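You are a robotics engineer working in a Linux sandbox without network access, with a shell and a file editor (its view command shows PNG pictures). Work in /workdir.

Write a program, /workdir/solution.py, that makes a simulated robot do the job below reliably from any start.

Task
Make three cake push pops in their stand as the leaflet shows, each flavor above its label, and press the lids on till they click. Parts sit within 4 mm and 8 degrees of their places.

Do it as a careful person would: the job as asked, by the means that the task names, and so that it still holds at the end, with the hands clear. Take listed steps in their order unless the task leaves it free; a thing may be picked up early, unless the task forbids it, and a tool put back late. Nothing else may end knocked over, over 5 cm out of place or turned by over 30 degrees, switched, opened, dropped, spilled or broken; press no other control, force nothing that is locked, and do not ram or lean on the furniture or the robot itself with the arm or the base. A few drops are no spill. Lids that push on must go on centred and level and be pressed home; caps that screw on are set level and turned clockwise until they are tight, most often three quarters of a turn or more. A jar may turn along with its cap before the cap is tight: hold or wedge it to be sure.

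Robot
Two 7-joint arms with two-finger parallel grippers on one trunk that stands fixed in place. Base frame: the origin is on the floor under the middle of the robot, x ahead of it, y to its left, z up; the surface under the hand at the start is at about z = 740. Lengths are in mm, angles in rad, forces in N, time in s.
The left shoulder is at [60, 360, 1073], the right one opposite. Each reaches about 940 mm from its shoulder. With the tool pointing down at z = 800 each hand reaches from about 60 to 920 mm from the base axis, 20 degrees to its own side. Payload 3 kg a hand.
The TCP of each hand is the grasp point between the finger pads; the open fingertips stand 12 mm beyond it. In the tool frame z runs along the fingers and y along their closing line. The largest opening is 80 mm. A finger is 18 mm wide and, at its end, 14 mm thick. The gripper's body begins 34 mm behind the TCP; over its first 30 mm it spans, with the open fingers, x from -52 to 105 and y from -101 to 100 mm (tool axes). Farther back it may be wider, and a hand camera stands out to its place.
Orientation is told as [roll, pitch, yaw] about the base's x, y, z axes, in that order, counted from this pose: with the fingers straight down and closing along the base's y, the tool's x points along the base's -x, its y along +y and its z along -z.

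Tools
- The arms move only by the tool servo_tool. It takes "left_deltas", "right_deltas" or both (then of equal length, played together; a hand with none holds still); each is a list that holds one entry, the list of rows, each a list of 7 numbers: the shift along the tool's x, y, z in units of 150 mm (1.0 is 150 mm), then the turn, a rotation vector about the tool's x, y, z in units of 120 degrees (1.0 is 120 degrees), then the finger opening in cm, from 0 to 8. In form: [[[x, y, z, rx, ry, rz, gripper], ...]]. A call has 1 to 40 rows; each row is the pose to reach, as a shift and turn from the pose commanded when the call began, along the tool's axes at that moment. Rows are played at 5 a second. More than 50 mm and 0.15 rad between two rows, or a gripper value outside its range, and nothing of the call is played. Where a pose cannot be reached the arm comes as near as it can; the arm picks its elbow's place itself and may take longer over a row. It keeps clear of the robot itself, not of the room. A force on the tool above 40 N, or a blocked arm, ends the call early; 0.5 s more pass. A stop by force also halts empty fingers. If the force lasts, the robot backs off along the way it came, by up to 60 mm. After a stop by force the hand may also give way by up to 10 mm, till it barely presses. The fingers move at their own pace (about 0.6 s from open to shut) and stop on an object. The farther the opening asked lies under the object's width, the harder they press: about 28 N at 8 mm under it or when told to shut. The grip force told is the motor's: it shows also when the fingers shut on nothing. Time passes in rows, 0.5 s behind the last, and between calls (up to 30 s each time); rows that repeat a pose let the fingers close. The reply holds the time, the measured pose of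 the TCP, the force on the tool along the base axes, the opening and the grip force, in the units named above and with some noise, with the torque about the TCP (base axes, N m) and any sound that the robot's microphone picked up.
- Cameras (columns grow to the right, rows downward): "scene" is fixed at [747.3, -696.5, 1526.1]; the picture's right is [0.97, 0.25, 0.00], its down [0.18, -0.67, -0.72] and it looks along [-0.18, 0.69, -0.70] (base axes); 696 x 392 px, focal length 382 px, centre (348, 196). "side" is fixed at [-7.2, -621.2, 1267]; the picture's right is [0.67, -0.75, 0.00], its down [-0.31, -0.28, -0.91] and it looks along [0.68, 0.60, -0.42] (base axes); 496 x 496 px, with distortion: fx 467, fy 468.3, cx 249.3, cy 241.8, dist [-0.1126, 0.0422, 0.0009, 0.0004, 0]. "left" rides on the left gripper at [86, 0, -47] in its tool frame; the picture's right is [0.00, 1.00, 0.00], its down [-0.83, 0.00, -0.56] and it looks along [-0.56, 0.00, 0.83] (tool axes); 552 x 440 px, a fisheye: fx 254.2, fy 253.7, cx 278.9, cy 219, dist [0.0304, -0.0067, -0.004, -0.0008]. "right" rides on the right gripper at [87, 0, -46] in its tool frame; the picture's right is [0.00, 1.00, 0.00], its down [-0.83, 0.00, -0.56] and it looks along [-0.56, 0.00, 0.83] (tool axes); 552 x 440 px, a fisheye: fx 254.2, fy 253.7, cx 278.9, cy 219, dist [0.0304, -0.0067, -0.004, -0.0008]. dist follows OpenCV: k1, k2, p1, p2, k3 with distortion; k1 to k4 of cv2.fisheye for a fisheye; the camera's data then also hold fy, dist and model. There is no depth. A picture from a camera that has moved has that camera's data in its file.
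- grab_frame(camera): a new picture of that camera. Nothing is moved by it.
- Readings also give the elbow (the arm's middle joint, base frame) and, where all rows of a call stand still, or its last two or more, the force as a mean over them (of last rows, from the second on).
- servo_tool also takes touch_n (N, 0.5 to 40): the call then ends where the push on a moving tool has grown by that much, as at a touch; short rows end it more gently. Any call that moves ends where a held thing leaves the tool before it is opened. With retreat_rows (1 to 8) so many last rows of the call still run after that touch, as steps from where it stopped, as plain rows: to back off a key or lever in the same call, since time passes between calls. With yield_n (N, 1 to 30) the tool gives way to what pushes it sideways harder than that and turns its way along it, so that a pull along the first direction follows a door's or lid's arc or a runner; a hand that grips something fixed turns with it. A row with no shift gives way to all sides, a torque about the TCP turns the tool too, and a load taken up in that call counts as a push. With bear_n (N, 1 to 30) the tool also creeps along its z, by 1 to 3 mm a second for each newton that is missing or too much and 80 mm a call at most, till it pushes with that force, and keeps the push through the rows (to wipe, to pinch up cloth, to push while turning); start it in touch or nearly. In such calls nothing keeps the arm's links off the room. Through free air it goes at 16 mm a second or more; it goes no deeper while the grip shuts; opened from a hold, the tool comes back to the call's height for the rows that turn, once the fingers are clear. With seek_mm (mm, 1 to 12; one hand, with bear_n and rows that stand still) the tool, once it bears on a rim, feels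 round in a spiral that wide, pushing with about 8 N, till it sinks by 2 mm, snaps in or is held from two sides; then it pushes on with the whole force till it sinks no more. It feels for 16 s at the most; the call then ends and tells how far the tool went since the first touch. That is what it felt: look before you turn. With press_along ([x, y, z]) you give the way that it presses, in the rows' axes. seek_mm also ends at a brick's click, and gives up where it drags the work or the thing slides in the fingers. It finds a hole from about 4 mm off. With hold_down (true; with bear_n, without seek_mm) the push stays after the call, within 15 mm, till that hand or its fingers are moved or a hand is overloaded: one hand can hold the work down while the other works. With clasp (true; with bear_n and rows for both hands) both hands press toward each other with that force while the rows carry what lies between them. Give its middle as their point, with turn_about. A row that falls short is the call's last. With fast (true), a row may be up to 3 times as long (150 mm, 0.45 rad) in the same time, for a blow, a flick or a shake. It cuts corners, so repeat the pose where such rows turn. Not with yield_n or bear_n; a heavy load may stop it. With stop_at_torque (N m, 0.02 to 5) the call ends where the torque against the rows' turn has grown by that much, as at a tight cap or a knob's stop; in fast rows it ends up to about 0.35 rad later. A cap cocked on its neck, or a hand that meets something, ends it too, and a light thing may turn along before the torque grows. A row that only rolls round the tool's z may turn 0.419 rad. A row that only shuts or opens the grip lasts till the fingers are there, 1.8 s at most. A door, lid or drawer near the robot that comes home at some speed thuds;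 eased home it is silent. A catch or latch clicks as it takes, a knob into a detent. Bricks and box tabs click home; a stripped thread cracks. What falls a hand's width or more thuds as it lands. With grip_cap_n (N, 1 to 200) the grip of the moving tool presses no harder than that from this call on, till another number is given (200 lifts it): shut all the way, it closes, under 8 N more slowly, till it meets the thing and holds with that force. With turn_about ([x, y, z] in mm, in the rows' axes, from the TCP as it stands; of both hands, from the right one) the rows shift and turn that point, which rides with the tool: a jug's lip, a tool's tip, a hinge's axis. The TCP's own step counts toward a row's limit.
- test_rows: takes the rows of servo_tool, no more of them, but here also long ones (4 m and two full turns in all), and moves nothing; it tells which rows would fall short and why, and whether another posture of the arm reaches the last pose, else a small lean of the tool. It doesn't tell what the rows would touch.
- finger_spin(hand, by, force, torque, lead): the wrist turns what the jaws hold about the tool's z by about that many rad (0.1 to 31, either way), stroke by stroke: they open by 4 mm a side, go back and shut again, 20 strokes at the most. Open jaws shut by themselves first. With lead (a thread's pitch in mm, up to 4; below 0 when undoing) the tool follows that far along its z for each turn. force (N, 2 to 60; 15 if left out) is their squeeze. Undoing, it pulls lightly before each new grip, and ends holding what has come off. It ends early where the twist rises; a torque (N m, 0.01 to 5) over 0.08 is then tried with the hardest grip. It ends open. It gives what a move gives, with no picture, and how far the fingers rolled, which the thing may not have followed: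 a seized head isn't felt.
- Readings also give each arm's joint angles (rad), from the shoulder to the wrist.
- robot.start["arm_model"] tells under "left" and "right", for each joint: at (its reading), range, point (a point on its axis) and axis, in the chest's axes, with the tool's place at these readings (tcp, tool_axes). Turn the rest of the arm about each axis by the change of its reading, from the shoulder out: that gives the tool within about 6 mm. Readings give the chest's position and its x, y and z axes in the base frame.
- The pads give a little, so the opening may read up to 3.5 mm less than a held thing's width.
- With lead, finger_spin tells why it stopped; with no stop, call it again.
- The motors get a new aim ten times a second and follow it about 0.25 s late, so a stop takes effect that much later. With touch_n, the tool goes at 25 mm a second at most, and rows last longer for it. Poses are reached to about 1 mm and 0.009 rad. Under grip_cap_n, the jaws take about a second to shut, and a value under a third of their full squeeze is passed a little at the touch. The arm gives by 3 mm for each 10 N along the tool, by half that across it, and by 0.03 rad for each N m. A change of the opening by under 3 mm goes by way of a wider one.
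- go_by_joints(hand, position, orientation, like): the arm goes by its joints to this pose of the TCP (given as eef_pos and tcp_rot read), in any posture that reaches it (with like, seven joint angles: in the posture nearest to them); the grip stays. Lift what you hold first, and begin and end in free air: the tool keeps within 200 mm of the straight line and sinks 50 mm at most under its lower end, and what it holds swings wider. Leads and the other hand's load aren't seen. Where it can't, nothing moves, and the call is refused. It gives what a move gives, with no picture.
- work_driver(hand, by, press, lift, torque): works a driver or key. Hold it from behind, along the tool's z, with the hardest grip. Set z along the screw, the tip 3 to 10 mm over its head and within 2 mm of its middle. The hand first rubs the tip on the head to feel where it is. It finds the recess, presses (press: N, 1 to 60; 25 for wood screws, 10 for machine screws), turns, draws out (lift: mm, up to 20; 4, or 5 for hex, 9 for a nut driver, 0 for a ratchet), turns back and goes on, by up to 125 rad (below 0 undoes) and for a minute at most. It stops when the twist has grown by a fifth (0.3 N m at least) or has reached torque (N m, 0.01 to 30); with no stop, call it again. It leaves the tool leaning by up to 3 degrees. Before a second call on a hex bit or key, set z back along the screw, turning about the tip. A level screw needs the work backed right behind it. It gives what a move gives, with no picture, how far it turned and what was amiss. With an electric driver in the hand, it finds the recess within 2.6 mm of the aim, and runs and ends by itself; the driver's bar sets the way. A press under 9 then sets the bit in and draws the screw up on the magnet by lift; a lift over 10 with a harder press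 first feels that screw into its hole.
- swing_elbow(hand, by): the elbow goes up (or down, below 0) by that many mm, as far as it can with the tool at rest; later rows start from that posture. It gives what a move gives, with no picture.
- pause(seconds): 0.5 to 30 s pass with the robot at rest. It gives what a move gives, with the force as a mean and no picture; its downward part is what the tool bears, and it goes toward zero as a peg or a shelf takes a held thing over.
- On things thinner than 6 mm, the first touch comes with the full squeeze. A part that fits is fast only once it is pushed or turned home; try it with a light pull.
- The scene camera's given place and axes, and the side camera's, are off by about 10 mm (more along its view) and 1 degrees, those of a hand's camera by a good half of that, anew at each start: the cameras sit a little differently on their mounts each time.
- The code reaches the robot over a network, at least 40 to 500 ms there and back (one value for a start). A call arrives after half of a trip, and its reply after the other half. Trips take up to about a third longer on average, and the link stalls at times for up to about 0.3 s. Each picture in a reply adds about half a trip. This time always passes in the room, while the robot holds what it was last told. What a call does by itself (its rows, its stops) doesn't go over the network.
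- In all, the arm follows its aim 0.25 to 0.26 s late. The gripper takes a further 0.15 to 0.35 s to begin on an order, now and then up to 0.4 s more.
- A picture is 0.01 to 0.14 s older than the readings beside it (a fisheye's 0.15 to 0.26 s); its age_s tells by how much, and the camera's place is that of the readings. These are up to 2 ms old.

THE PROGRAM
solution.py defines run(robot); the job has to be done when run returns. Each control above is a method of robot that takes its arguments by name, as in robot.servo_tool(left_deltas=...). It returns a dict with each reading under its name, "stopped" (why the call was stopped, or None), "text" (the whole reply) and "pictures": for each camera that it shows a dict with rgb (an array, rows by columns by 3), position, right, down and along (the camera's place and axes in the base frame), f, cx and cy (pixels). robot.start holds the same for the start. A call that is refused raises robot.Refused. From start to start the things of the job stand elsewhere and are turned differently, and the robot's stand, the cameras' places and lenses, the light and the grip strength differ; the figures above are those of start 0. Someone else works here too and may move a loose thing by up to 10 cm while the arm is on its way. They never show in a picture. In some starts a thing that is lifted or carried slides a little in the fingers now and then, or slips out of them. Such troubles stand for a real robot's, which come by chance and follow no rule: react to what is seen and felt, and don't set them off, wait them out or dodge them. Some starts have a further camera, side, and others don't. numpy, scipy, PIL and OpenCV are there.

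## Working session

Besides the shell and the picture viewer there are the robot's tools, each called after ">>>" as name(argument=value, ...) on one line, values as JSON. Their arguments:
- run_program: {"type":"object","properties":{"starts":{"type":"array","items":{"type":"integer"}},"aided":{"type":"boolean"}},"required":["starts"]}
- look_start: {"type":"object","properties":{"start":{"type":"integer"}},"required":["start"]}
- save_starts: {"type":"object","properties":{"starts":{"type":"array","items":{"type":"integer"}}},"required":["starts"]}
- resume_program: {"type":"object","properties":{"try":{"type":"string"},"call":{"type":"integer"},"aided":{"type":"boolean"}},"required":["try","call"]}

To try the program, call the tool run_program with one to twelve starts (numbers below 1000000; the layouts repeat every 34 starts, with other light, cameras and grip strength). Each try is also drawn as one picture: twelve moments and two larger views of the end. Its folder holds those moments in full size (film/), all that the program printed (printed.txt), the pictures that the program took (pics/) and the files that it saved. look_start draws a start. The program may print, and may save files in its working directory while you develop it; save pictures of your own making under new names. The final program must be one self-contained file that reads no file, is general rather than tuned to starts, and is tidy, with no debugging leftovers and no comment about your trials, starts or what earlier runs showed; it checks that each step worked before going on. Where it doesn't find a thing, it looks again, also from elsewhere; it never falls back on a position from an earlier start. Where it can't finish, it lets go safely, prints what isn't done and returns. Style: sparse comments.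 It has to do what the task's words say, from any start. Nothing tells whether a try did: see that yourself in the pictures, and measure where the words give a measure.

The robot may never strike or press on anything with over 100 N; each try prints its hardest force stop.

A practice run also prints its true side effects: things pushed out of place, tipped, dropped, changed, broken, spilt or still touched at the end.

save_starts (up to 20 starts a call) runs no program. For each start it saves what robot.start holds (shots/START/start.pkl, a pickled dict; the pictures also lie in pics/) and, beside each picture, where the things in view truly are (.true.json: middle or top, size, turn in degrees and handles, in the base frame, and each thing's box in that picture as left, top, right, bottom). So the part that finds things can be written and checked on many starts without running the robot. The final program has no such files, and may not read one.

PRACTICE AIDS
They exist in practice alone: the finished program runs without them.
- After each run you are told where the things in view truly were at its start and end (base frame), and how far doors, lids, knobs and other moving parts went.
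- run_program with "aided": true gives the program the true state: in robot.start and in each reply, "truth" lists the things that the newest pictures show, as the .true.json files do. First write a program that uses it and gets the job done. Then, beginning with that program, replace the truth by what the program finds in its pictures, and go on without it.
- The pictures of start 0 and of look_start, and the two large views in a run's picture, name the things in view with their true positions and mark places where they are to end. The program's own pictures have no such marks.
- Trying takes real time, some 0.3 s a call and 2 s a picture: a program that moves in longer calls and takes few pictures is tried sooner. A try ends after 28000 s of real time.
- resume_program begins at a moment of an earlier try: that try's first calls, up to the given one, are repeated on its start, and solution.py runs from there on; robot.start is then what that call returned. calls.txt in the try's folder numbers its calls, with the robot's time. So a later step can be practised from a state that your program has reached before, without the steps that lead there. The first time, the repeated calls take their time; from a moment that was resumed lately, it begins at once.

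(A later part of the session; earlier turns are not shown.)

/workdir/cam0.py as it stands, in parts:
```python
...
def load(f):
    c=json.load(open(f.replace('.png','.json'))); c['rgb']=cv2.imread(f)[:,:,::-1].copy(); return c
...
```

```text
11 r to [ 700. -150. 1000.] [ 0. 15. 20.] err [ 0.5  0.2 -0.5] 0.2 F [0.4, 0.2, -0.1] w 80.0 0.2 q [0.2, 0.6, 0.2, 1.3, -0.1, 1.5, 0.0]  
14 r to [ 560. -250.  980.] [  0. -10.  80.] err [-0.6 -0.2  0.5] 0.3 F [-0.8, 0.0, 0.4] w 80.0 0.0 q [-0.1, -0.0, 0.2, 2.4, 0.2, 0.7, -1.4]  
17 r to [ 620.   30. 1040.] [ 0. 10. 40.] err [-0.5 -1.7 -0.1] 0.1 F [0.7, -0.1, 0.6] w 80.0 0.0 q [0.4, 0.6, 0.3, 1.3, -0.2, 1.4, 0.0]  
20 r to [ 480. -100. 1000.] [  0.  15. -20.] err [-0.7  0.  -2.4] 0.2 F [-0.8, -0.3, -0.4] w 80.0 0.1 q [0.3, 0.0, 0.2, 2.2, 0.2, 1.1, 0.7]  
23 r to [ 380. -480. 1080.] [  0.   0. -20.] err [ 1.5 -1.7  0. ] 0.2 F [-0.6, 0.2, -0.2] w 80.0 0.0 q [-0.1, -0.7, -0.2, 2.7, -0.1, 1.1, 0.1]  
25 l to [ 600.  450. 1020.] [ 0. 15.  0.] err [-1.1  0.6 -0.5] 0.1 F [-0.4, 0.2, 0.1] w 80.0 0.0 q [0.1, 0.2, -0.2, 1.9, 0.0, 1.3, -0.2]  
28 l to [ 640.  230. 1040.] [ 0.  0. 50.] err [-0.3  0.9  1. ] 0.2 F [0.0, -1.1, 0.3] w 80.0 0.0 q [0.3, 0.2, -0.1, 1.9, 0.0, 1.0, 1.1]  
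31 l to [ 700.  150. 1000.] [  0.  15. -20.] err [2.1 0.1 1.3] 0.2 F [-1.6, 0.4, 0.6] w 80.0 0.1 q [0.3, 0.6, 0.0, 1.3, -0.0, 1.5, -0.0]  
34 l to [560. 250. 980.] [  0. -10. -80.] err [ 0.7 -1.5 -1.2] 0.2 F [-0.1, 1.1, -0.5] w 80.0 0.1 q [0.1, -0.0, 0.1, 2.3, 0.2, 0.8, -1.4]  
37 l to [ 620.  -30. 1040.] [  0.  10. -40.] err [1.3 0.2 1.2] 0.2 F [-1.0, 0.2, -0.5] w 80.0 0.0 q [0.5, 0.6, 0.2, 1.3, -0.1, 1.4, -0.0]  
40 l to [ 480.  100. 1000.] [ 0. 15. 20.] err [ 2.3  0.2 -0.5] 0.3 F [0.1, -0.5, 0.4] w 80.0 0.1 q [0.4, 0.0, 0.1, 2.2, 0.2, 1.1, 0.7]  
43 l to [ 380.  480. 1080.] [ 0.  0. 20.] err [-2.8  0.2  0.8] 0.2 F [0.9, 0.0, -0.5] w 80.0 0.1 q [-0.0, -0.7, -0.3, 2.7, -0.2, 1.2, 0.2]

start 6: the program ran to its end; ended at 52 s after 27 calls; force stops 0; side effects: none; picture: runs/008_start6/film.png
truly, at the start (base frame, mm): push pop stand middle [551.0, 30.0, 775.0], turned -40.0 degrees; push pop tube middle [568.0, 214.0, 773.0], turned -101.0 degrees; push pop tube middle [584.0, 294.0, 773.0], turned -101.0 degrees; push pop tube middle [601.0, 378.0, 773.0], turned -101.0 degrees; cocoa sponge round middle [543.0, -172.0, 752.0], turned -166.0 degrees; berry sponge round middle [676.0, -230.0, 760.0], turned 149.0 degrees; lemon sponge round middle [672.0, -313.0, 760.0], turned 94.0 degrees; moss sponge round middle [902.0, -375.0, 761.0], turned 0.0 degrees; moss sponge round middle [808.0, 10.0, 761.0], turned -112.0 degrees; moss sponge round middle [720.0, -416.0, 765.0], turned 166.0 degrees; push pop lid middle [851.0, -275.0, 757.0], turned 5.0 degrees; push pop lid middle [812.0, -155.0, 758.0], turned -177.0 degrees; push pop lid middle [542.0, -309.0, 752.0], turned -160.0 degrees; marble tube board middle [590.0, 295.0,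 748.0], turned -101.0 degrees; marble sponge board middle [718.0, -280.0, 744.0], turned -90.0 degrees
truly, at the end (base frame, mm): push pop stand middle [551.0, 30.0, 775.0], turned -40.0 degrees; push pop tube middle [568.0, 214.0, 773.0], turned -101.0 degrees; push pop tube middle [584.0, 294.0, 773.0], turned -101.0 degrees; push pop tube middle [601.0, 378.0, 773.0], turned -101.0 degrees; cocoa sponge round middle [543.0, -172.0, 752.0], turned -166.0 degrees; berry sponge round middle [676.0, -230.0, 760.0], turned 149.0 degrees; lemon sponge round middle [672.0, -313.0, 760.0], turned 94.0 degrees; moss sponge round middle [902.0, -375.0, 761.0], turned 0.0 degrees; moss sponge round middle [808.0, 10.0, 761.0], turned -112.0 degrees; moss sponge round middle [720.0, -416.0, 765.0], turned 166.0 degrees; push pop lid middle [851.0, -275.0, 757.0], turned 5.0 degrees; push pop lid middle [812.0, -155.0, 758.0], turned -177.0 degrees; push pop lid middle [542.0, -309.0, 752.0], turned -160.0 degrees; marble tube board middle [590.0, 295.0, 748.0], turned -101.0 degrees
3 l to [ 380.  480. 1080.] [ 0.  0. 20.] err [-0.7 -0.6  0.1] 0.3 F [-0.7, -0.1, 0.3] w 80.0 0.0 q [-0.1, -0.7, -0.2, 2.7, -0.2, 1.2, 0.1]  
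5 r to [ 600. -450. 1020.] [ 0. 15.  0.] err [ 0.   0.9 -0.1] 0.1 F [-0.5, 0.3, 0.2] w 79.9 0.1 q [-0.1, 0.2, -0.1, 1.9, -0.0, 1.3, -0.2]  
8 r to [ 640. -230. 1040.] [  0.   0. -50.] err [0.1 0.4 0.3] 0.2 F [0.8, 0.9, -0.8] w 79.9 0.0 q [0.2, 0.2, 0.0, 1.9, -0.0, 1.0, 1.1]  
12 r to [ 700. -150. 1000.] [ 0. 15. 20.] err [ 0.6 -0.8  0.5] 0.4 F [0.4, -0.2, 0.1] w 79.9 0.2 q [0.2, 0.6, 0.2, 1.3, -0.1, 1.5, 0.0]  
16 r to [ 560. -250.  980.] [  0. -10.  80.] err [0.7 0.2 0.7] 0.3 F [0.7, 0.2, -0.6] w 79.9 0.1 q [-0.1, -0.0, 0.3, 2.4, 0.2, 0.7, -1.4]  
20 r to [ 620.   30. 1040.] [ 0. 10. 40.] err [-1.  -0.9 -0.4] 0.2 F [-0.5, 0.1, -0.4] w 79.9 0.1 q [0.4, 0.6, 0.3, 1.3, -0.2, 1.5, 0.0]  
23 r to [ 480. -100. 1000.] [  0.  15. -20.] err [0.8 0.4 0.8] 0.3 F [-0.6, 0.2, 0.8] w 79.9 0.1 q [0.2, 0.0, 0.2, 2.2, 0.2, 1.1, 0.7]  
27 r to [ 380. -480. 1080.] [  0.   0. -20.] err [-0.6  0.3  0.1] 0.4 F [-0.4, 0.5, -0.3] w 79.9 0.0 q [-0.1, -0.7, -0.2, 2.7, -0.1, 1.1, 0.1]  
30 l to [ 600.  450. 1020.] [ 0. 15.  0.] err [-0.2 -0.4 -0.3] 0.2 F [1.0, -0.6, -0.8] w 80.0 0.0 q [0.0, 0.2, -0.2, 1.9, 0.0, 1.3, -0.2]  
33 l to [ 640.  230. 1040.] [ 0.  0. 50.] err [ 0.2  0.1 -0.5] 0.3 F [-1.3, 0.2, -0.4] w 80.0 0.1 q [0.3, 0.2, -0.1, 1.9, 0.0, 1.0, 1.1]  
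37 l to [ 700.  150. 1000.] [  0.  15. -20.] err [0.  0.2 0.1] 0.2 F [0.0, 0.2, -0.6] w 80.0 0.0 q [0.3, 0.6, 0.1, 1.3, -0.0, 1.5, -0.0]  
41 l to [560. 250. 980.] [  0. -10. -80.] err [0.4 0.6 0.3] 0.2 F [0.1, -0.4, 0.7] w 80.0 0.0 q [0.0, -0.0, 0.1, 2.3, 0.2, 0.8, -1.4]  
44 l to [ 620.  -30. 1040.] [  0.  10. -40.] err [-0.3  0.  -1.3] 0.2 F [-0.1, -0.2, 0.1] w 80.0 0.0 q [0.4, 0.6, 0.2, 1.3, -0.1, 1.5, -0.0]  
48 l to [ 480.  100. 1000.] [ 0. 15. 20.] err [-0.1 -0.2  0.4] 0.1 F [-0.3, -0.3, 1.2] w 80.0 0.1 q [0.3, 0.0, 0.2, 2.2, 0.2, 1.1, 0.7]  
52 l to [ 380.  480. 1080.] [ 0.  0. 20.] err [-1.6 -0.1  0.2] 0.2 F [-0.3, 0.0, 0.2] w 80.0 0.0 q [-0.0, -0.7, -0.3, 2.7, -0.2, 1.2, 0.2]

start 7: the program ran to its end; ended at 44 s after 27 calls; force stops 0; side effects: none; picture: runs/008_start7/film.png
truly, at the start (base frame, mm): push pop stand middle [644.0, 139.0, 775.0], turned -89.0 degrees; push pop tube middle [608.0, 376.0, 773.0], turned -93.0 degrees; push pop tube middle [612.0, 458.0, 773.0], turned -93.0 degrees; push pop tube middle [616.0, 544.0, 773.0], turned -93.0 degrees; cocoa sponge round middle [745.0, 115.0, 752.0], turned 97.0 degrees; berry sponge round middle [446.0, -16.0, 752.0], turned 96.0 degrees; lemon sponge round middle [680.0, -262.0, 759.0], turned -75.0 degrees; moss sponge round middle [747.0, 31.0, 761.0], turned 71.0 degrees; moss sponge round middle [597.0, -92.0, 769.0], turned -166.0 degrees; moss sponge round middle [522.0, 66.0, 761.0], turned -159.0 degrees; push pop lid middle [487.0, -307.0, 752.0], turned -113.0 degrees; push pop lid middle [754.0, -57.0, 760.0], turned -87.0 degrees; push pop lid middle [417.0, -166.0, 752.0], turned 19.0 degrees; marble sponge board middle [680.0, -138.0, 744.0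], turned -87.0 degrees; marble tube board middle [618.0, 459.0, 748.0], turned -93.0 degrees
truly, at the end (base frame, mm): push pop stand middle [644.0, 139.0, 775.0], turned -89.0 degrees; push pop tube middle [608.0, 376.0, 773.0], turned -93.0 degrees; push pop tube middle [612.0, 458.0, 773.0], turned -93.0 degrees; push pop tube middle [616.0, 544.0, 773.0], turned -93.0 degrees; cocoa sponge round middle [745.0, 115.0, 752.0], turned 97.0 degrees; berry sponge round middle [446.0, -16.0, 752.0], turned 96.0 degrees; lemon sponge round middle [680.0, -262.0, 759.0], turned -75.0 degrees; moss sponge round middle [747.0, 31.0, 761.0], turned 71.0 degrees; moss sponge round middle [597.0, -92.0, 769.0], turned -166.0 degrees; moss sponge round middle [522.0, 66.0, 761.0], turned -159.0 degrees; push pop lid middle [487.0, -307.0, 752.0], turned -113.0 degrees; push pop lid middle [754.0, -57.0, 760.0], turned -87.0 degrees; push pop lid middle [417.0, -166.0, 752.0], turned 19.0 degrees; marble tube board middle [618.0, 459.0, 748.0], turned -93.0 degrees
2 l to [ 380.  480. 1080.] [ 0.  0. 20.] err [-0.5  0.  -0.2] 0.2 F [0.8, -0.2, 0.5] w 80.0 0.0 q [-0.2, -0.7, -0.1, 2.7, -0.1, 1.1, 0.1]  
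5 r to [ 600. -450. 1020.] [ 0. 15.  0.] err [-2.2 -0.4 -1.6] 0.2 F [-0.8, 0.8, 0.3] w 80.2 0.1 q [-0.1, 0.2, -0.1, 1.9, -0.0, 1.3, -0.2]  
8 r to [ 640. -230. 1040.] [  0.   0. -50.] err [-0.6  0.9  0.2] 0.3 F [0.1, -0.1, -0.4] w 80.2 0.2 q [0.2, 0.2, 0.0, 1.9, 0.0, 1.0, 1.1]  
11 r to [ 700. -150. 1000.] [ 0. 15. 20.] err [-0.6  0.1 -0.1] 0.2 F [0.5, -0.5, -1.3] w 80.2 0.1 q [0.2, 0.6, 0.2, 1.3, -0.1, 1.5, 0.0]  
14 r to [ 560. -250.  980.] [  0. -10.  80.] err [-0.7  1.3  1.1] 0.3 F [-0.3, 0.0, 0.8] w 80.2 0.0 q [-0.1, -0.0, 0.3, 2.4, 0.2, 0.7, -1.4]  
17 r to [ 620.   30. 1040.] [ 0. 10. 40.] err [-0.4  1.3 -0.6] 0.2 F [-0.2, -0.5, -0.4] w 80.2 0.0 q [0.4, 0.6, 0.3, 1.3, -0.2, 1.5, 0.0]  
20 r to [ 480. -100. 1000.] [  0.  15. -20.] err [0.5 1.  0.3] 0.2 F [0.4, -0.1, 0.1] w 80.2 0.1 q [0.2, 0.0, 0.2, 2.2, 0.2, 1.1, 0.7]  
23 r to [ 380. -480. 1080.] [  0.   0. -20.] err [0.8 0.6 0.9] 0.2 F [-0.3, -0.1, 0.5] w 80.2 0.1 q [-0.1, -0.7, -0.2, 2.7, -0.1, 1.1, 0.1]  
26 l to [ 600.  450. 1020.] [ 0. 15.  0.] err [ 1.2  1.4 -1.5] 0.2 F [0.9, -0.1, -0.1] w 80.0 0.0 q [-0.1, 0.2, -0.1, 1.9, -0.0, 1.3, -0.2]  
28 l to [ 640.  230. 1040.] [ 0.  0. 50.] err [ 0.8 -0.3  1.6] 0.2 F [0.1, -0.2, 0.4] w 80.0 0.1 q [0.2, 0.2, 0.0, 1.9, 0.0, 1.0, 1.1]  
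32 l to [ 700.  150. 1000.] [  0.  15. -20.] err [-0.5  0.7  0.1] 0.2 F [0.3, -0.2, 0.0] w 80.0 0.1 q [0.2, 0.6, 0.2, 1.3, -0.1, 1.5, 0.0]  
35 l to [560. 250. 980.] [  0. -10. -80.] err [ 0.2  0.5 -0.5] 0.4 F [-0.7, 0.7, 0.5] w 80.0 0.1 q [-0.1, -0.0, 0.2, 2.4, 0.2, 0.7, -1.4]  
38 l to [ 620.  -30. 1040.] [  0.  10. -40.] err [-0.8 -0.8 -1.3] 0.1 F [-0.1, 0.7, 0.3] w 80.0 0.1 q [0.4, 0.6, 0.3, 1.3, -0.2, 1.5, 0.0]  
41 l to [ 480.  100. 1000.] [ 0. 15. 20.] err [-1.3 -0.7  0.7] 0.2 F [1.2, 0.4, 0.3] w 80.0 0.2 q [0.3, 0.0, 0.2, 2.2, 0.2, 1.1, 0.7]  
44 l to [ 380.  480. 1080.] [ 0.  0. 20.] err [-0.2 -1.6 -1.3] 0.3 F [0.3, 0.0, 0.0] w 80.0 0.0 q [-0.1, -0.7, -0.2, 2.7, -0.1, 1.2, 0.1]

start 8: the program ran to its end; ended at 44 s after 27 calls; force stops 0; side effects: none; picture: runs/008_start8/film.png
truly, at the start (base frame, mm): push pop stand middle [636.0, -61.0, 775.0], turned -72.0 degrees; push pop tube middle [661.0, 178.0, 773.0], turned -99.0 degrees; push pop tube middle [673.0, 259.0, 773.0], turned -99.0 degrees; push pop tube middle [686.0, 345.0, 773.0], turned -99.0 degrees; cocoa sponge round middle [539.0, -259.0, 759.0], turned 125.0 degrees; berry sponge round middle [519.0, 25.0, 752.0], turned -82.0 degrees; lemon sponge round middle [906.0, -375.0, 752.0], turned -84.0 degrees; moss sponge round middle [479.0, -88.0, 761.0], turned 103.0 degrees; moss sponge round middle [393.0, -288.0, 761.0], turned 18.0 degrees; moss sponge round middle [633.0, -366.0, 769.0], turned 145.0 degrees; push pop lid middle [769.0, -107.0, 752.0], turned 26.0 degrees; push pop lid middle [768.0, -210.0, 757.0], turned -157.0 degrees; push pop lid middle [828.0, -383.0, 752.0], turned 24.0 degrees; marble sponge board middle [665.0, -332.0,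 744.0], turned -89.0 degrees; marble tube board middle [680.0, 261.0, 748.0], turned -99.0 degrees; push pop leaflet middle [924.0, -57.0, 873.0], turned -89.0 degrees
truly, at the end (base frame, mm): push pop stand middle [636.0, -61.0, 775.0], turned -72.0 degrees; push pop tube middle [661.0, 178.0, 773.0], turned -99.0 degrees; push pop tube middle [673.0, 259.0, 773.0], turned -99.0 degrees; push pop tube middle [686.0, 345.0, 773.0], turned -99.0 degrees; cocoa sponge round middle [539.0, -259.0, 759.0], turned 125.0 degrees; berry sponge round middle [519.0, 25.0, 752.0], turned -82.0 degrees; lemon sponge round middle [906.0, -375.0, 752.0], turned -84.0 degrees; moss sponge round middle [479.0, -88.0, 761.0], turned 103.0 degrees; moss sponge round middle [393.0, -288.0, 761.0], turned 18.0 degrees; moss sponge round middle [633.0, -366.0, 769.0], turned 145.0 degrees; push pop lid middle [769.0, -107.0, 752.0], turned 26.0 degrees; push pop lid middle [768.0, -210.0, 757.0], turned -157.0 degrees; push pop lid middle [828.0, -383.0, 752.0], turned 24.0 degrees
3 l to [ 380.  480. 1080.] [ 0.  0. 20.] err [ 1.2 -0.1 -0.1] 0.2 F [0.3, 0.5, 0.9] w 80.0 0.0 q [-0.1, -0.7, -0.3, 2.7, -0.2, 1.2, 0.2]  
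5 r to [ 600. -450. 1020.] [ 0. 15.  0.] err [-0.2  0.  -0.2] 0.3 F [0.6, -0.1, 0.1] w 80.0 0.0 q [-0.1, 0.2, -0.0, 1.9, -0.0, 1.3, -0.1]  
8 r to [ 640. -230. 1040.] [  0.   0. -50.] err [ 0.6  1.6 -1.3] 0.4 F [-0.8, 0.5, -0.1] w 80.0 0.0 q [0.2, 0.2, 0.1, 1.9, -0.0, 1.0, 1.1]  
11 r to [ 700. -150. 1000.] [ 0. 15. 20.] err [-0.3  0.   0.2] 0.2 F [0.6, 0.1, -0.4] w 80.0 0.1 q [0.2, 0.6, 0.2, 1.3, -0.1, 1.5, 0.0]  
14 r to [ 560. -250.  980.] [  0. -10.  80.] err [0.  0.4 0.6] 0.2 F [-0.1, 0.1, 0.7] w 80.0 0.1 q [-0.1, -0.0, 0.3, 2.4, 0.2, 0.8, -1.4]  
16 r to [ 620.   30. 1040.] [ 0. 10. 40.] err [ 0.2 -0.3 -0.5] 0.2 F [1.0, 1.2, 0.2] w 80.0 0.1 q [0.4, 0.6, 0.4, 1.3, -0.2, 1.5, 0.0]  
19 r to [ 480. -100. 1000.] [  0.  15. -20.] err [ 0.1  0.3 -1.1] 0.2 F [-0.8, -0.6, 0.1] w 80.0 0.0 q [0.2, 0.0, 0.3, 2.2, 0.2, 1.1, 0.7]  
22 r to [ 380. -480. 1080.] [  0.   0. -20.] err [ 0.4 -0.3 -0.9] 0.2 F [-0.2, -0.2, -0.5] w 80.0 0.2 q [-0.2, -0.7, -0.2, 2.7, -0.1, 1.1, 0.1]  
25 l to [ 600.  450. 1020.] [ 0. 15.  0.] err [-1.1  1.1 -1.3] 0.1 F [-0.4, -0.4, -0.3] w 80.0 0.0 q [0.1, 0.2, -0.3, 1.9, 0.0, 1.3, -0.2]  
29 l to [ 640.  230. 1040.] [ 0.  0. 50.] err [ 1.2 -1.   0.3] 0.1 F [0.6, 0.0, 0.3] w 80.0 0.2 q [0.4, 0.2, -0.2, 1.9, 0.0, 1.0, 1.1]  
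32 l to [ 700.  150. 1000.] [  0.  15. -20.] err [-0.2 -0.1  0.4] 0.4 F [0.6, 0.2, -0.5] w 80.0 0.1 q [0.3, 0.6, -0.0, 1.3, 0.0, 1.5, -0.0]  
35 l to [560. 250. 980.] [  0. -10. -80.] err [ 0.7 -0.7 -0.6] 0.2 F [0.4, -0.6, 0.1] w 80.0 0.0 q [0.1, -0.0, 0.1, 2.3, 0.2, 0.8, -1.4]  
38 l to [ 620.  -30. 1040.] [  0.  10. -40.] err [-1.1  0.4 -1.3] 0.1 F [1.0, -0.9, -0.8] w 80.0 0.1 q [0.5, 0.6, 0.2, 1.3, -0.1, 1.4, -0.0]  
40 l to [ 480.  100. 1000.] [ 0. 15. 20.] err [-1.1 -0.9 -0.4] 0.2 F [0.2, 0.5, -0.4] w 80.0 0.1 q [0.4, 0.0, 0.1, 2.2, 0.2, 1.1, 0.7]  
44 l to [ 380.  480. 1080.] [ 0.  0. 20.] err [ 1.  -0.1  1.2] 0.0 F [0.8, -0.2, 1.2] w 80.0 0.1 q [0.0, -0.7, -0.3, 2.7, -0.2, 1.2, 0.2]

start 9: the program ran to its end; ended at 44 s after 27 calls; force stops 0; side effects: none; picture: runs/008_start9/film.png
truly, at the start (base frame, mm): push pop stand middle [578.0, 6.0, 775.0], turned 169.0 degrees; push pop tube middle [626.0, 279.0, 773.0], turned -117.0 degrees; push pop tube middle [663.0, 352.0, 773.0], turned -117.0 degrees; push pop tube middle [702.0, 429.0, 773.0], turned -117.0 degrees; cocoa sponge round middle [837.0, -43.0, 752.0], turned 98.0 degrees; berry sponge round middle [694.0, 126.0, 752.0], turned -106.0 degrees; lemon sponge round middle [555.0, -408.0, 752.0], turned 80.0 degrees; moss sponge round middle [776.0, -346.0, 769.0], turned -40.0 degrees; moss sponge round middle [473.0, -152.0, 761.0], turned -43.0 degrees; moss sponge round middle [726.0, -420.0, 761.0], turned -140.0 degrees; push pop lid middle [591.0, -255.0, 758.0], turned -4.0 degrees; push pop lid middle [783.0, 144.0, 752.0], turned -10.0 degrees; push pop lid middle [888.0, -307.0, 752.0], turned -100.0 degrees; marble tube board middle [670.0, 352.0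, 748.0], turned -117.0 degrees; marble sponge board middle [718.0, -230.0, 744.0], turned -90.0 degrees
truly, at the end (base frame, mm): push pop stand middle [578.0, 6.0, 775.0], turned 169.0 degrees; push pop tube middle [626.0, 279.0, 773.0], turned -117.0 degrees; push pop tube middle [663.0, 352.0, 773.0], turned -117.0 degrees; push pop tube middle [702.0, 429.0, 773.0], turned -117.0 degrees; cocoa sponge round middle [837.0, -43.0, 752.0], turned 98.0 degrees; berry sponge round middle [694.0, 126.0, 752.0], turned -106.0 degrees; lemon sponge round middle [555.0, -408.0, 752.0], turned 80.0 degrees; moss sponge round middle [776.0, -346.0, 769.0], turned -40.0 degrees; moss sponge round middle [473.0, -152.0, 761.0], turned -43.0 degrees; moss sponge round middle [726.0, -420.0, 761.0], turned -140.0 degrees; push pop lid middle [591.0, -255.0, 758.0], turned -4.0 degrees; push pop lid middle [783.0, 144.0, 752.0], turned -10.0 degrees; push pop lid middle [888.0, -307.0, 752.0], turned -100.0 degrees
3 l to [ 380.  480. 1080.] [ 0.  0. 20.] err [-0.2 -1.2 -0.2] 0.2 F [0.9, 0.5, 0.1] w 79.9 0.0 q [-0.0, -0.7, -0.3, 2.7, -0.2, 1.2, 0.2]  
5 r to [ 600. -450. 1020.] [ 0. 15.  0.] err [ 0.3 -0.2 -0.6] 0.4 F [0.6, 0.1, -0.4] w 79.9 0.1 q [-0.1, 0.2, -0.1, 1.9, -0.0, 1.3, -0.1]  
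8 r to [ 640. -230. 1040.] [  0.   0. -50.] err [-0.7 -0.5 -0.7] 0.2 F [0.6, -0.1, -0.2] w 79.9 0.0 q [0.2, 0.2, 0.1, 1.9, -0.0, 1.0, 1.1]  
11 r to [ 700. -150. 1000.] [ 0. 15. 20.] err [-0.2 -0.9  0. ] 0.2 F [-0.3, 0.4, -0.2] w 79.9 0.1 q [0.2, 0.6, 0.2, 1.3, -0.1, 1.5, 0.0]  
14 r to [ 560. -250.  980.] [  0. -10.  80.] err [-0.3  0.   0. ] 0.4 F [0.4, -0.4, -0.5] w 79.9 0.2 q [-0.1, -0.0, 0.3, 2.4, 0.2, 0.8, -1.4]  
17 r to [ 620.   30. 1040.] [ 0. 10. 40.] err [ 0.3  0.8 -1. ] 0.2 F [-0.3, -0.8, 1.1] w 79.9 0.0 q [0.4, 0.6, 0.4, 1.3, -0.2, 1.5, 0.0]  
20 r to [ 480. -100. 1000.] [  0.  15. -20.] err [-0.2  0.1  0.7] 0.2 F [-0.4, 0.3, -0.8] w 79.9 0.2 q [0.2, 0.0, 0.3, 2.2, 0.2, 1.1, 0.7]  
23 r to [ 380. -480. 1080.] [  0.   0. -20.] err [ 0.  -1.4  0.1] 0.2 F [1.0, 0.6, 0.0] w 79.9 0.0 q [-0.2, -0.7, -0.2, 2.7, -0.1, 1.1, 0.1]  
25 l to [ 600.  450. 1020.] [ 0. 15.  0.] err [ 0.  -1.3  0.1] 0.2 F [0.2, -0.4, -0.4] w 79.9 0.2 q [0.2, 0.2, -0.3, 1.9, 0.0, 1.3, -0.2]  
28 l to [ 640.  230. 1040.] [ 0.  0. 50.] err [-0.5 -0.1 -0.3] 0.1 F [0.2, 0.5, 0.1] w 79.9 0.1 q [0.4, 0.2, -0.2, 1.9, 0.0, 1.0, 1.1]  
31 l to [ 700.  150. 1000.] [  0.  15. -20.] err [ 0.3 -0.2  0. ] 0.1 F [-0.3, 1.3, 0.7] w 79.9 0.0 q [0.3, 0.6, -0.0, 1.3, 0.0, 1.5, -0.0]  
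34 l to [560. 250. 980.] [  0. -10. -80.] err [ 0.3 -0.1 -0.4] 0.4 F [-0.1, 0.0, 0.0] w 79.9 0.1 q [0.1, -0.0, 0.1, 2.4, 0.2, 0.7, -1.4]  
37 l to [ 620.  -30. 1040.] [  0.  10. -40.] err [1.  0.3 0.3] 0.2 F [0.5, 0.2, 0.5] w 79.9 0.1 q [0.5, 0.6, 0.1, 1.3, -0.1, 1.4, -0.0]  
40 l to [ 480.  100. 1000.] [ 0. 15. 20.] err [ 0.6 -0.2 -0.1] 0.2 F [1.3, 0.1, 0.0] w 79.9 0.0 q [0.5, 0.0, 0.0, 2.2, 0.2, 1.1, 0.7]  
44 l to [ 380.  480. 1080.] [ 0.  0. 20.] err [-0.3 -0.3 -0.4] 0.3 F [1.0, -0.3, 0.4] w 79.9 0.1 q [0.0, -0.7, -0.4, 2.7, -0.2, 1.2, 0.2]

start 10: the program ran to its end; ended at 43 s after 27 calls; force stops 0; side effects: none; picture: runs/008_start10/film.png
truly, at the start (base frame, mm): push pop stand middle [518.0, 252.0, 775.0], turned 160.0 degrees; push pop tube middle [543.0, 461.0, 773.0], turned -114.0 degrees; push pop tube middle [576.0, 536.0, 773.0], turned -114.0 degrees; push pop tube middle [611.0, 615.0, 773.0], turned -114.0 degrees; cocoa sponge round middle [401.0, -69.0, 752.0], turned -153.0 degrees; berry sponge round middle [696.0, 197.0, 752.0], turned -89.0 degrees; lemon sponge round middle [651.0, -192.0, 752.0], turned 56.0 degrees; moss sponge round middle [449.0, 88.0, 761.0], turned 150.0 degrees; moss sponge round middle [705.0, 291.0, 761.0], turned 24.0 degrees; moss sponge round middle [811.0, -191.0, 761.0], turned -71.0 degrees; push pop lid middle [737.0, 39.0, 760.0], turned 142.0 degrees; push pop lid middle [591.0, 37.0, 760.0], turned 94.0 degrees; push pop lid middle [877.0, -21.0, 752.0], turned -56.0 degrees; marble sponge board middle [668.0, -30.0, 744.0], turned -90.0 degrees
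truly, at the end (base frame, mm): push pop stand middle [518.0, 252.0, 775.0], turned 160.0 degrees; push pop tube middle [543.0, 461.0, 773.0], turned -114.0 degrees; push pop tube middle [576.0, 536.0, 773.0], turned -114.0 degrees; push pop tube middle [611.0, 615.0, 773.0], turned -114.0 degrees; cocoa sponge round middle [401.0, -69.0, 752.0], turned -153.0 degrees; berry sponge round middle [696.0, 197.0, 752.0], turned -89.0 degrees; lemon sponge round middle [651.0, -192.0, 752.0], turned 56.0 degrees; moss sponge round middle [449.0, 88.0, 761.0], turned 150.0 degrees; moss sponge round middle [705.0, 291.0, 761.0], turned 24.0 degrees; moss sponge round middle [811.0, -191.0, 761.0], turned -71.0 degrees; push pop lid middle [737.0, 39.0, 760.0], turned 142.0 degrees; push pop lid middle [591.0, 37.0, 760.0], turned 94.0 degrees; push pop lid middle [877.0, -21.0, 752.0], turned -56.0 degrees; marble tube board middle [583.0, 536.0, 748.0], turned -114.0 degrees
2 l to [ 380.  480. 1080.] [ 0.  0. 20.] err [-0.2 -0.5  0.7] 0.3 F [-0.5, 0.6, -0.7] w 80.0 0.1 q [-0.2, -0.7, -0.2, 2.7, -0.1, 1.1, 0.1]  
4 r to [ 600. -450. 1020.] [ 0. 15.  0.] err [-1.8  0.4 -0.7] 0.1 F [-1.2, -0.3, 0.2] w 80.2 0.1 q [-0.0, 0.2, -0.1, 1.9, -0.0, 1.3, -0.1]  
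7 r to [ 640. -230. 1040.] [  0.   0. -50.] err [-0.9  1.2  0.7] 0.1 F [-0.2, -0.6, -0.7] w 80.2 0.1 q [0.2, 0.2, 0.0, 1.9, -0.0, 1.0, 1.1]  
10 r to [ 700. -150. 1000.] [ 0. 15. 20.] err [ 0.5  0.1 -0.1] 0.2 F [-0.4, -0.1, 0.2] w 80.2 0.0 q [0.2, 0.6, 0.2, 1.3, -0.1, 1.5, 0.0]  
14 r to [ 560. -250.  980.] [  0. -10.  80.] err [-0.3 -0.4  0.1] 0.2 F [0.8, 0.6, -0.4] w 80.2 0.1 q [-0.1, -0.0, 0.2, 2.4, 0.2, 0.7, -1.4]  
16 r to [ 620.   30. 1040.] [ 0. 10. 40.] err [-1.1  1.5  0.4] 0.2 F [0.1, -0.5, -0.9] w 80.2 0.0 q [0.4, 0.6, 0.3, 1.3, -0.2, 1.5, 0.0]  
19 r to [ 480. -100. 1000.] [  0.  15. -20.] err [ 0.2  0.  -0.6] 0.2 F [-0.2, 0.1, 0.2] w 80.2 0.1 q [0.3, 0.0, 0.2, 2.2, 0.2, 1.1, 0.7]  
22 r to [ 380. -480. 1080.] [  0.   0. -20.] err [-1.7  0.8 -1.2] 0.2 F [0.3, -1.3, 0.5] w 80.2 0.1 q [-0.1, -0.7, -0.2, 2.7, -0.1, 1.2, 0.1]  
25 l to [ 600.  450. 1020.] [ 0. 15.  0.] err [ 1.  -0.5 -0.4] 0.3 F [0.2, -0.1, 0.2] w 80.0 0.1 q [-0.0, 0.2, -0.1, 1.9, -0.0, 1.3, -0.2]  
28 l to [ 640.  230. 1040.] [ 0.  0. 50.] err [ 0.3 -0.6 -0.9] 0.3 F [-0.7, -0.2, -0.5] w 80.0 0.0 q [0.2, 0.2, 0.0, 1.9, -0.0, 1.0, 1.1]  
31 l to [ 700.  150. 1000.] [  0.  15. -20.] err [-1.3 -0.3  0.2] 0.1 F [0.2, -0.2, 0.5] w 80.0 0.0 q [0.2, 0.6, 0.2, 1.3, -0.1, 1.5, 0.0]  
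34 l to [560. 250. 980.] [  0. -10. -80.] err [0.8 0.8 0.6] 0.1 F [-0.2, 0.2, 0.6] w 80.0 0.1 q [-0.1, -0.0, 0.2, 2.3, 0.2, 0.8, -1.4]  
37 l to [ 620.  -30. 1040.] [  0.  10. -40.] err [ 0.1 -0.4 -0.1] 0.3 F [-0.3, -0.5, 0.0] w 80.0 0.1 q [0.4, 0.6, 0.3, 1.3, -0.2, 1.5, 0.0]  
40 l to [ 480.  100. 1000.] [ 0. 15. 20.] err [0.1 0.6 0.7] 0.1 F [0.0, 0.2, -0.1] w 80.0 0.1 q [0.3, 0.0, 0.2, 2.2, 0.2, 1.1, 0.7]  
43 l to [ 380.  480. 1080.] [ 0.  0. 20.] err [ 0.5 -1.9  1.2] 0.3 F [0.1, -1.2, -0.2] w 80.0 0.0 q [-0.1, -0.7, -0.2, 2.7, -0.1, 1.2, 0.1]

start 11: the program ran to its end; ended at 43 s after 27 calls; force stops 0; side effects: none; picture: runs/008_start11/film.png
truly, at the start (base frame, mm): push pop stand middle [574.0, -2.0, 775.0], turned -15.0 degrees; push pop tube middle [690.0, 202.0, 773.0], turned -71.0 degrees; push pop tube middle [663.0, 280.0, 773.0], turned -71.0 degrees; push pop tube middle [636.0, 361.0, 773.0], turned -71.0 degrees; cocoa sponge round middle [495.0, -155.0, 752.0], turned 28.0 degrees; berry sponge round middle [703.0, -158.0, 752.0], turned -88.0 degrees; lemon sponge round middle [437.0, -256.0, 752.0], turned 82.0 degrees; moss sponge round middle [615.0, -164.0, 761.0], turned 19.0 degrees; moss sponge round middle [602.0, -400.0, 769.0], turned 148.0 degrees; moss sponge round middle [659.0, -256.0, 769.0], turned 103.0 degrees; push pop lid middle [587.0, -530.0, 752.0], turned -59.0 degrees; push pop lid middle [750.0, -313.0, 760.0], turned -42.0 degrees; push pop lid middle [865.0, -351.0, 752.0], turned 18.0 degrees; marble tube board middle [668.0, 284.0, 748.0], turned -71.0 degrees; marble sponge board middle [668.0, -330.0, 744.0], turned -90.0 degrees; push pop leaflet middle [915.0, 15.0, 873.0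], turned -91.0 degrees
truly, at the end (base frame, mm): push pop stand middle [574.0, -2.0, 775.0], turned -15.0 degrees; push pop tube middle [690.0, 202.0, 773.0], turned -71.0 degrees; push pop tube middle [663.0, 280.0, 773.0], turned -71.0 degrees; push pop tube middle [636.0, 361.0, 773.0], turned -71.0 degrees; cocoa sponge round middle [495.0, -155.0, 752.0], turned 28.0 degrees; berry sponge round middle [703.0, -158.0, 752.0], turned -88.0 degrees; lemon sponge round middle [437.0, -256.0, 752.0], turned 82.0 degrees; moss sponge round middle [615.0, -164.0, 761.0], turned 19.0 degrees; moss sponge round middle [602.0, -400.0, 769.0], turned 148.0 degrees; moss sponge round middle [659.0, -256.0, 769.0], turned 103.0 degrees; push pop lid middle [587.0, -530.0, 752.0], turned -59.0 degrees; push pop lid middle [750.0, -313.0, 760.0], turned -42.0 degrees; push pop lid middle [865.0, -351.0, 752.0], turned 18.0 degrees
3 l to [ 380.  480. 1080.] [ 0.  0. 20.] err [ 0.4 -0.2 -0.1] 0.2 F [-1.0, -0.1, 0.4] w 80.1 0.1 q [-0.1, -0.7, -0.2, 2.7, -0.1, 1.1, 0.1]  
4 r to [ 600. -450. 1020.] [ 0. 15.  0.] err [-1.5  2.5 -2. ] 0.3 F [0.7, -0.4, -0.8] w 79.8 0.1 q [-0.1, 0.2, -0.0, 1.9, -0.0, 1.3, -0.1]  
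7 r to [ 640. -230. 1040.] [  0.   0. -50.] err [-1.3  2.4  0.6] 0.1 F [0.7, 0.2, 0.1] w 79.8 0.0 q [0.2, 0.2, 0.1, 1.9, -0.0, 1.0, 1.1]  
10 r to [ 700. -150. 1000.] [ 0. 15. 20.] err [-0.9 -0.5  0.5] 0.3 F [-0.4, -0.6, 0.4] w 79.8 0.0 q [0.2, 0.6, 0.2, 1.3, -0.1, 1.5, 0.0]  
13 r to [ 560. -250.  980.] [  0. -10.  80.] err [-0.7 -0.4 -0.8] 0.2 F [0.4, -0.4, 0.3] w 79.8 0.1 q [-0.1, -0.0, 0.3, 2.4, 0.2, 0.7, -1.4]  
16 r to [ 620.   30. 1040.] [ 0. 10. 40.] err [ 0.5 -2.6 -1. ] 0.1 F [0.2, -0.1, 0.2] w 79.8 0.0 q [0.3, 0.6, 0.4, 1.3, -0.2, 1.5, 0.0]  
19 r to [ 480. -100. 1000.] [  0.  15. -20.] err [ 0.4 -2.5  0.4] 0.2 F [-0.1, -0.5, 0.6] w 79.8 0.2 q [0.2, 0.0, 0.3, 2.2, 0.2, 1.1, 0.7]  
22 r to [ 380. -480. 1080.] [  0.   0. -20.] err [ 1.8 -1.1 -0.7] 0.3 F [-0.6, 1.0, 0.0] w 79.8 0.0 q [-0.2, -0.7, -0.1, 2.7, -0.1, 1.1, 0.1]  
25 l to [ 600.  450. 1020.] [ 0. 15.  0.] err [-1.2  0.   0.2] 0.2 F [0.2, 0.3, 0.5] w 80.1 0.1 q [0.0, 0.2, -0.2, 1.9, -0.0, 1.3, -0.2]  
27 l to [ 640.  230. 1040.] [ 0.  0. 50.] err [1.3 1.1 0.9] 0.2 F [-0.2, -0.3, 0.1] w 80.1 0.1 q [0.3, 0.2, -0.1, 1.9, 0.0, 1.0, 1.1]  
31 l to [ 700.  150. 1000.] [  0.  15. -20.] err [ 0.2  1.8 -0.9] 0.3 F [0.0, 0.3, 0.5] w 80.1 0.0 q [0.2, 0.6, 0.1, 1.3, -0.1, 1.5, 0.0]  
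34 l to [560. 250. 980.] [  0. -10. -80.] err [ 0.  -0.4 -1.1] 0.2 F [-0.1, -0.1, -0.1] w 80.1 0.1 q [0.0, -0.0, 0.2, 2.4, 0.2, 0.7, -1.4]  
37 l to [ 620.  -30. 1040.] [  0.  10. -40.] err [ 5.3  2.8 -0.9] 0.3 F [0.2, 0.1, -0.6] w 80.1 0.0 q [0.4, 0.6, 0.3, 1.3, -0.2, 1.5, -0.0]  
40 l to [ 480.  100. 1000.] [ 0. 15. 20.] err [ 0.2 -2.3  0. ] 0.2 F [1.2, -0.5, 0.5] w 80.1 0.0 q [0.3, 0.0, 0.2, 2.2, 0.2, 1.1, 0.7]  
43 l to [ 380.  480. 1080.] [ 0.  0. 20.] err [ 0.4 -1.3  1.2] 0.3 F [0.9, -0.8, 0.0] w 80.1 0.2 q [-0.1, -0.7, -0.3, 2.7, -0.2, 1.2, 0.2]
```

```bash
cd /workdir
python3 - <<'E'
import pickle,cv2,numpy as np
L=pickle.load(open('runs/008_start5/log.pkl','rb'))
ims=[cv2.imdecode(l['pic']['png'],1)[::-1,::-1,::-1] for l in L]
im=np.vstack([np.hstack(ims[k:k+4]) for k in(0,4,8)])
cv2.imwrite('v/a.png',cv2.resize(im,None,fx=.8,fy=.8,interpolation=cv2.INTER_AREA))
print(type(L[0]['truth']),[l['pic']['age_s'] for l in L])
E
```

```text
<class 'list'> [0.212, 0.205, 0.203, 0.229, 0.202, 0.228, 0.21, 0.203, 0.194, 0.2, 0.183, 0.201]
```

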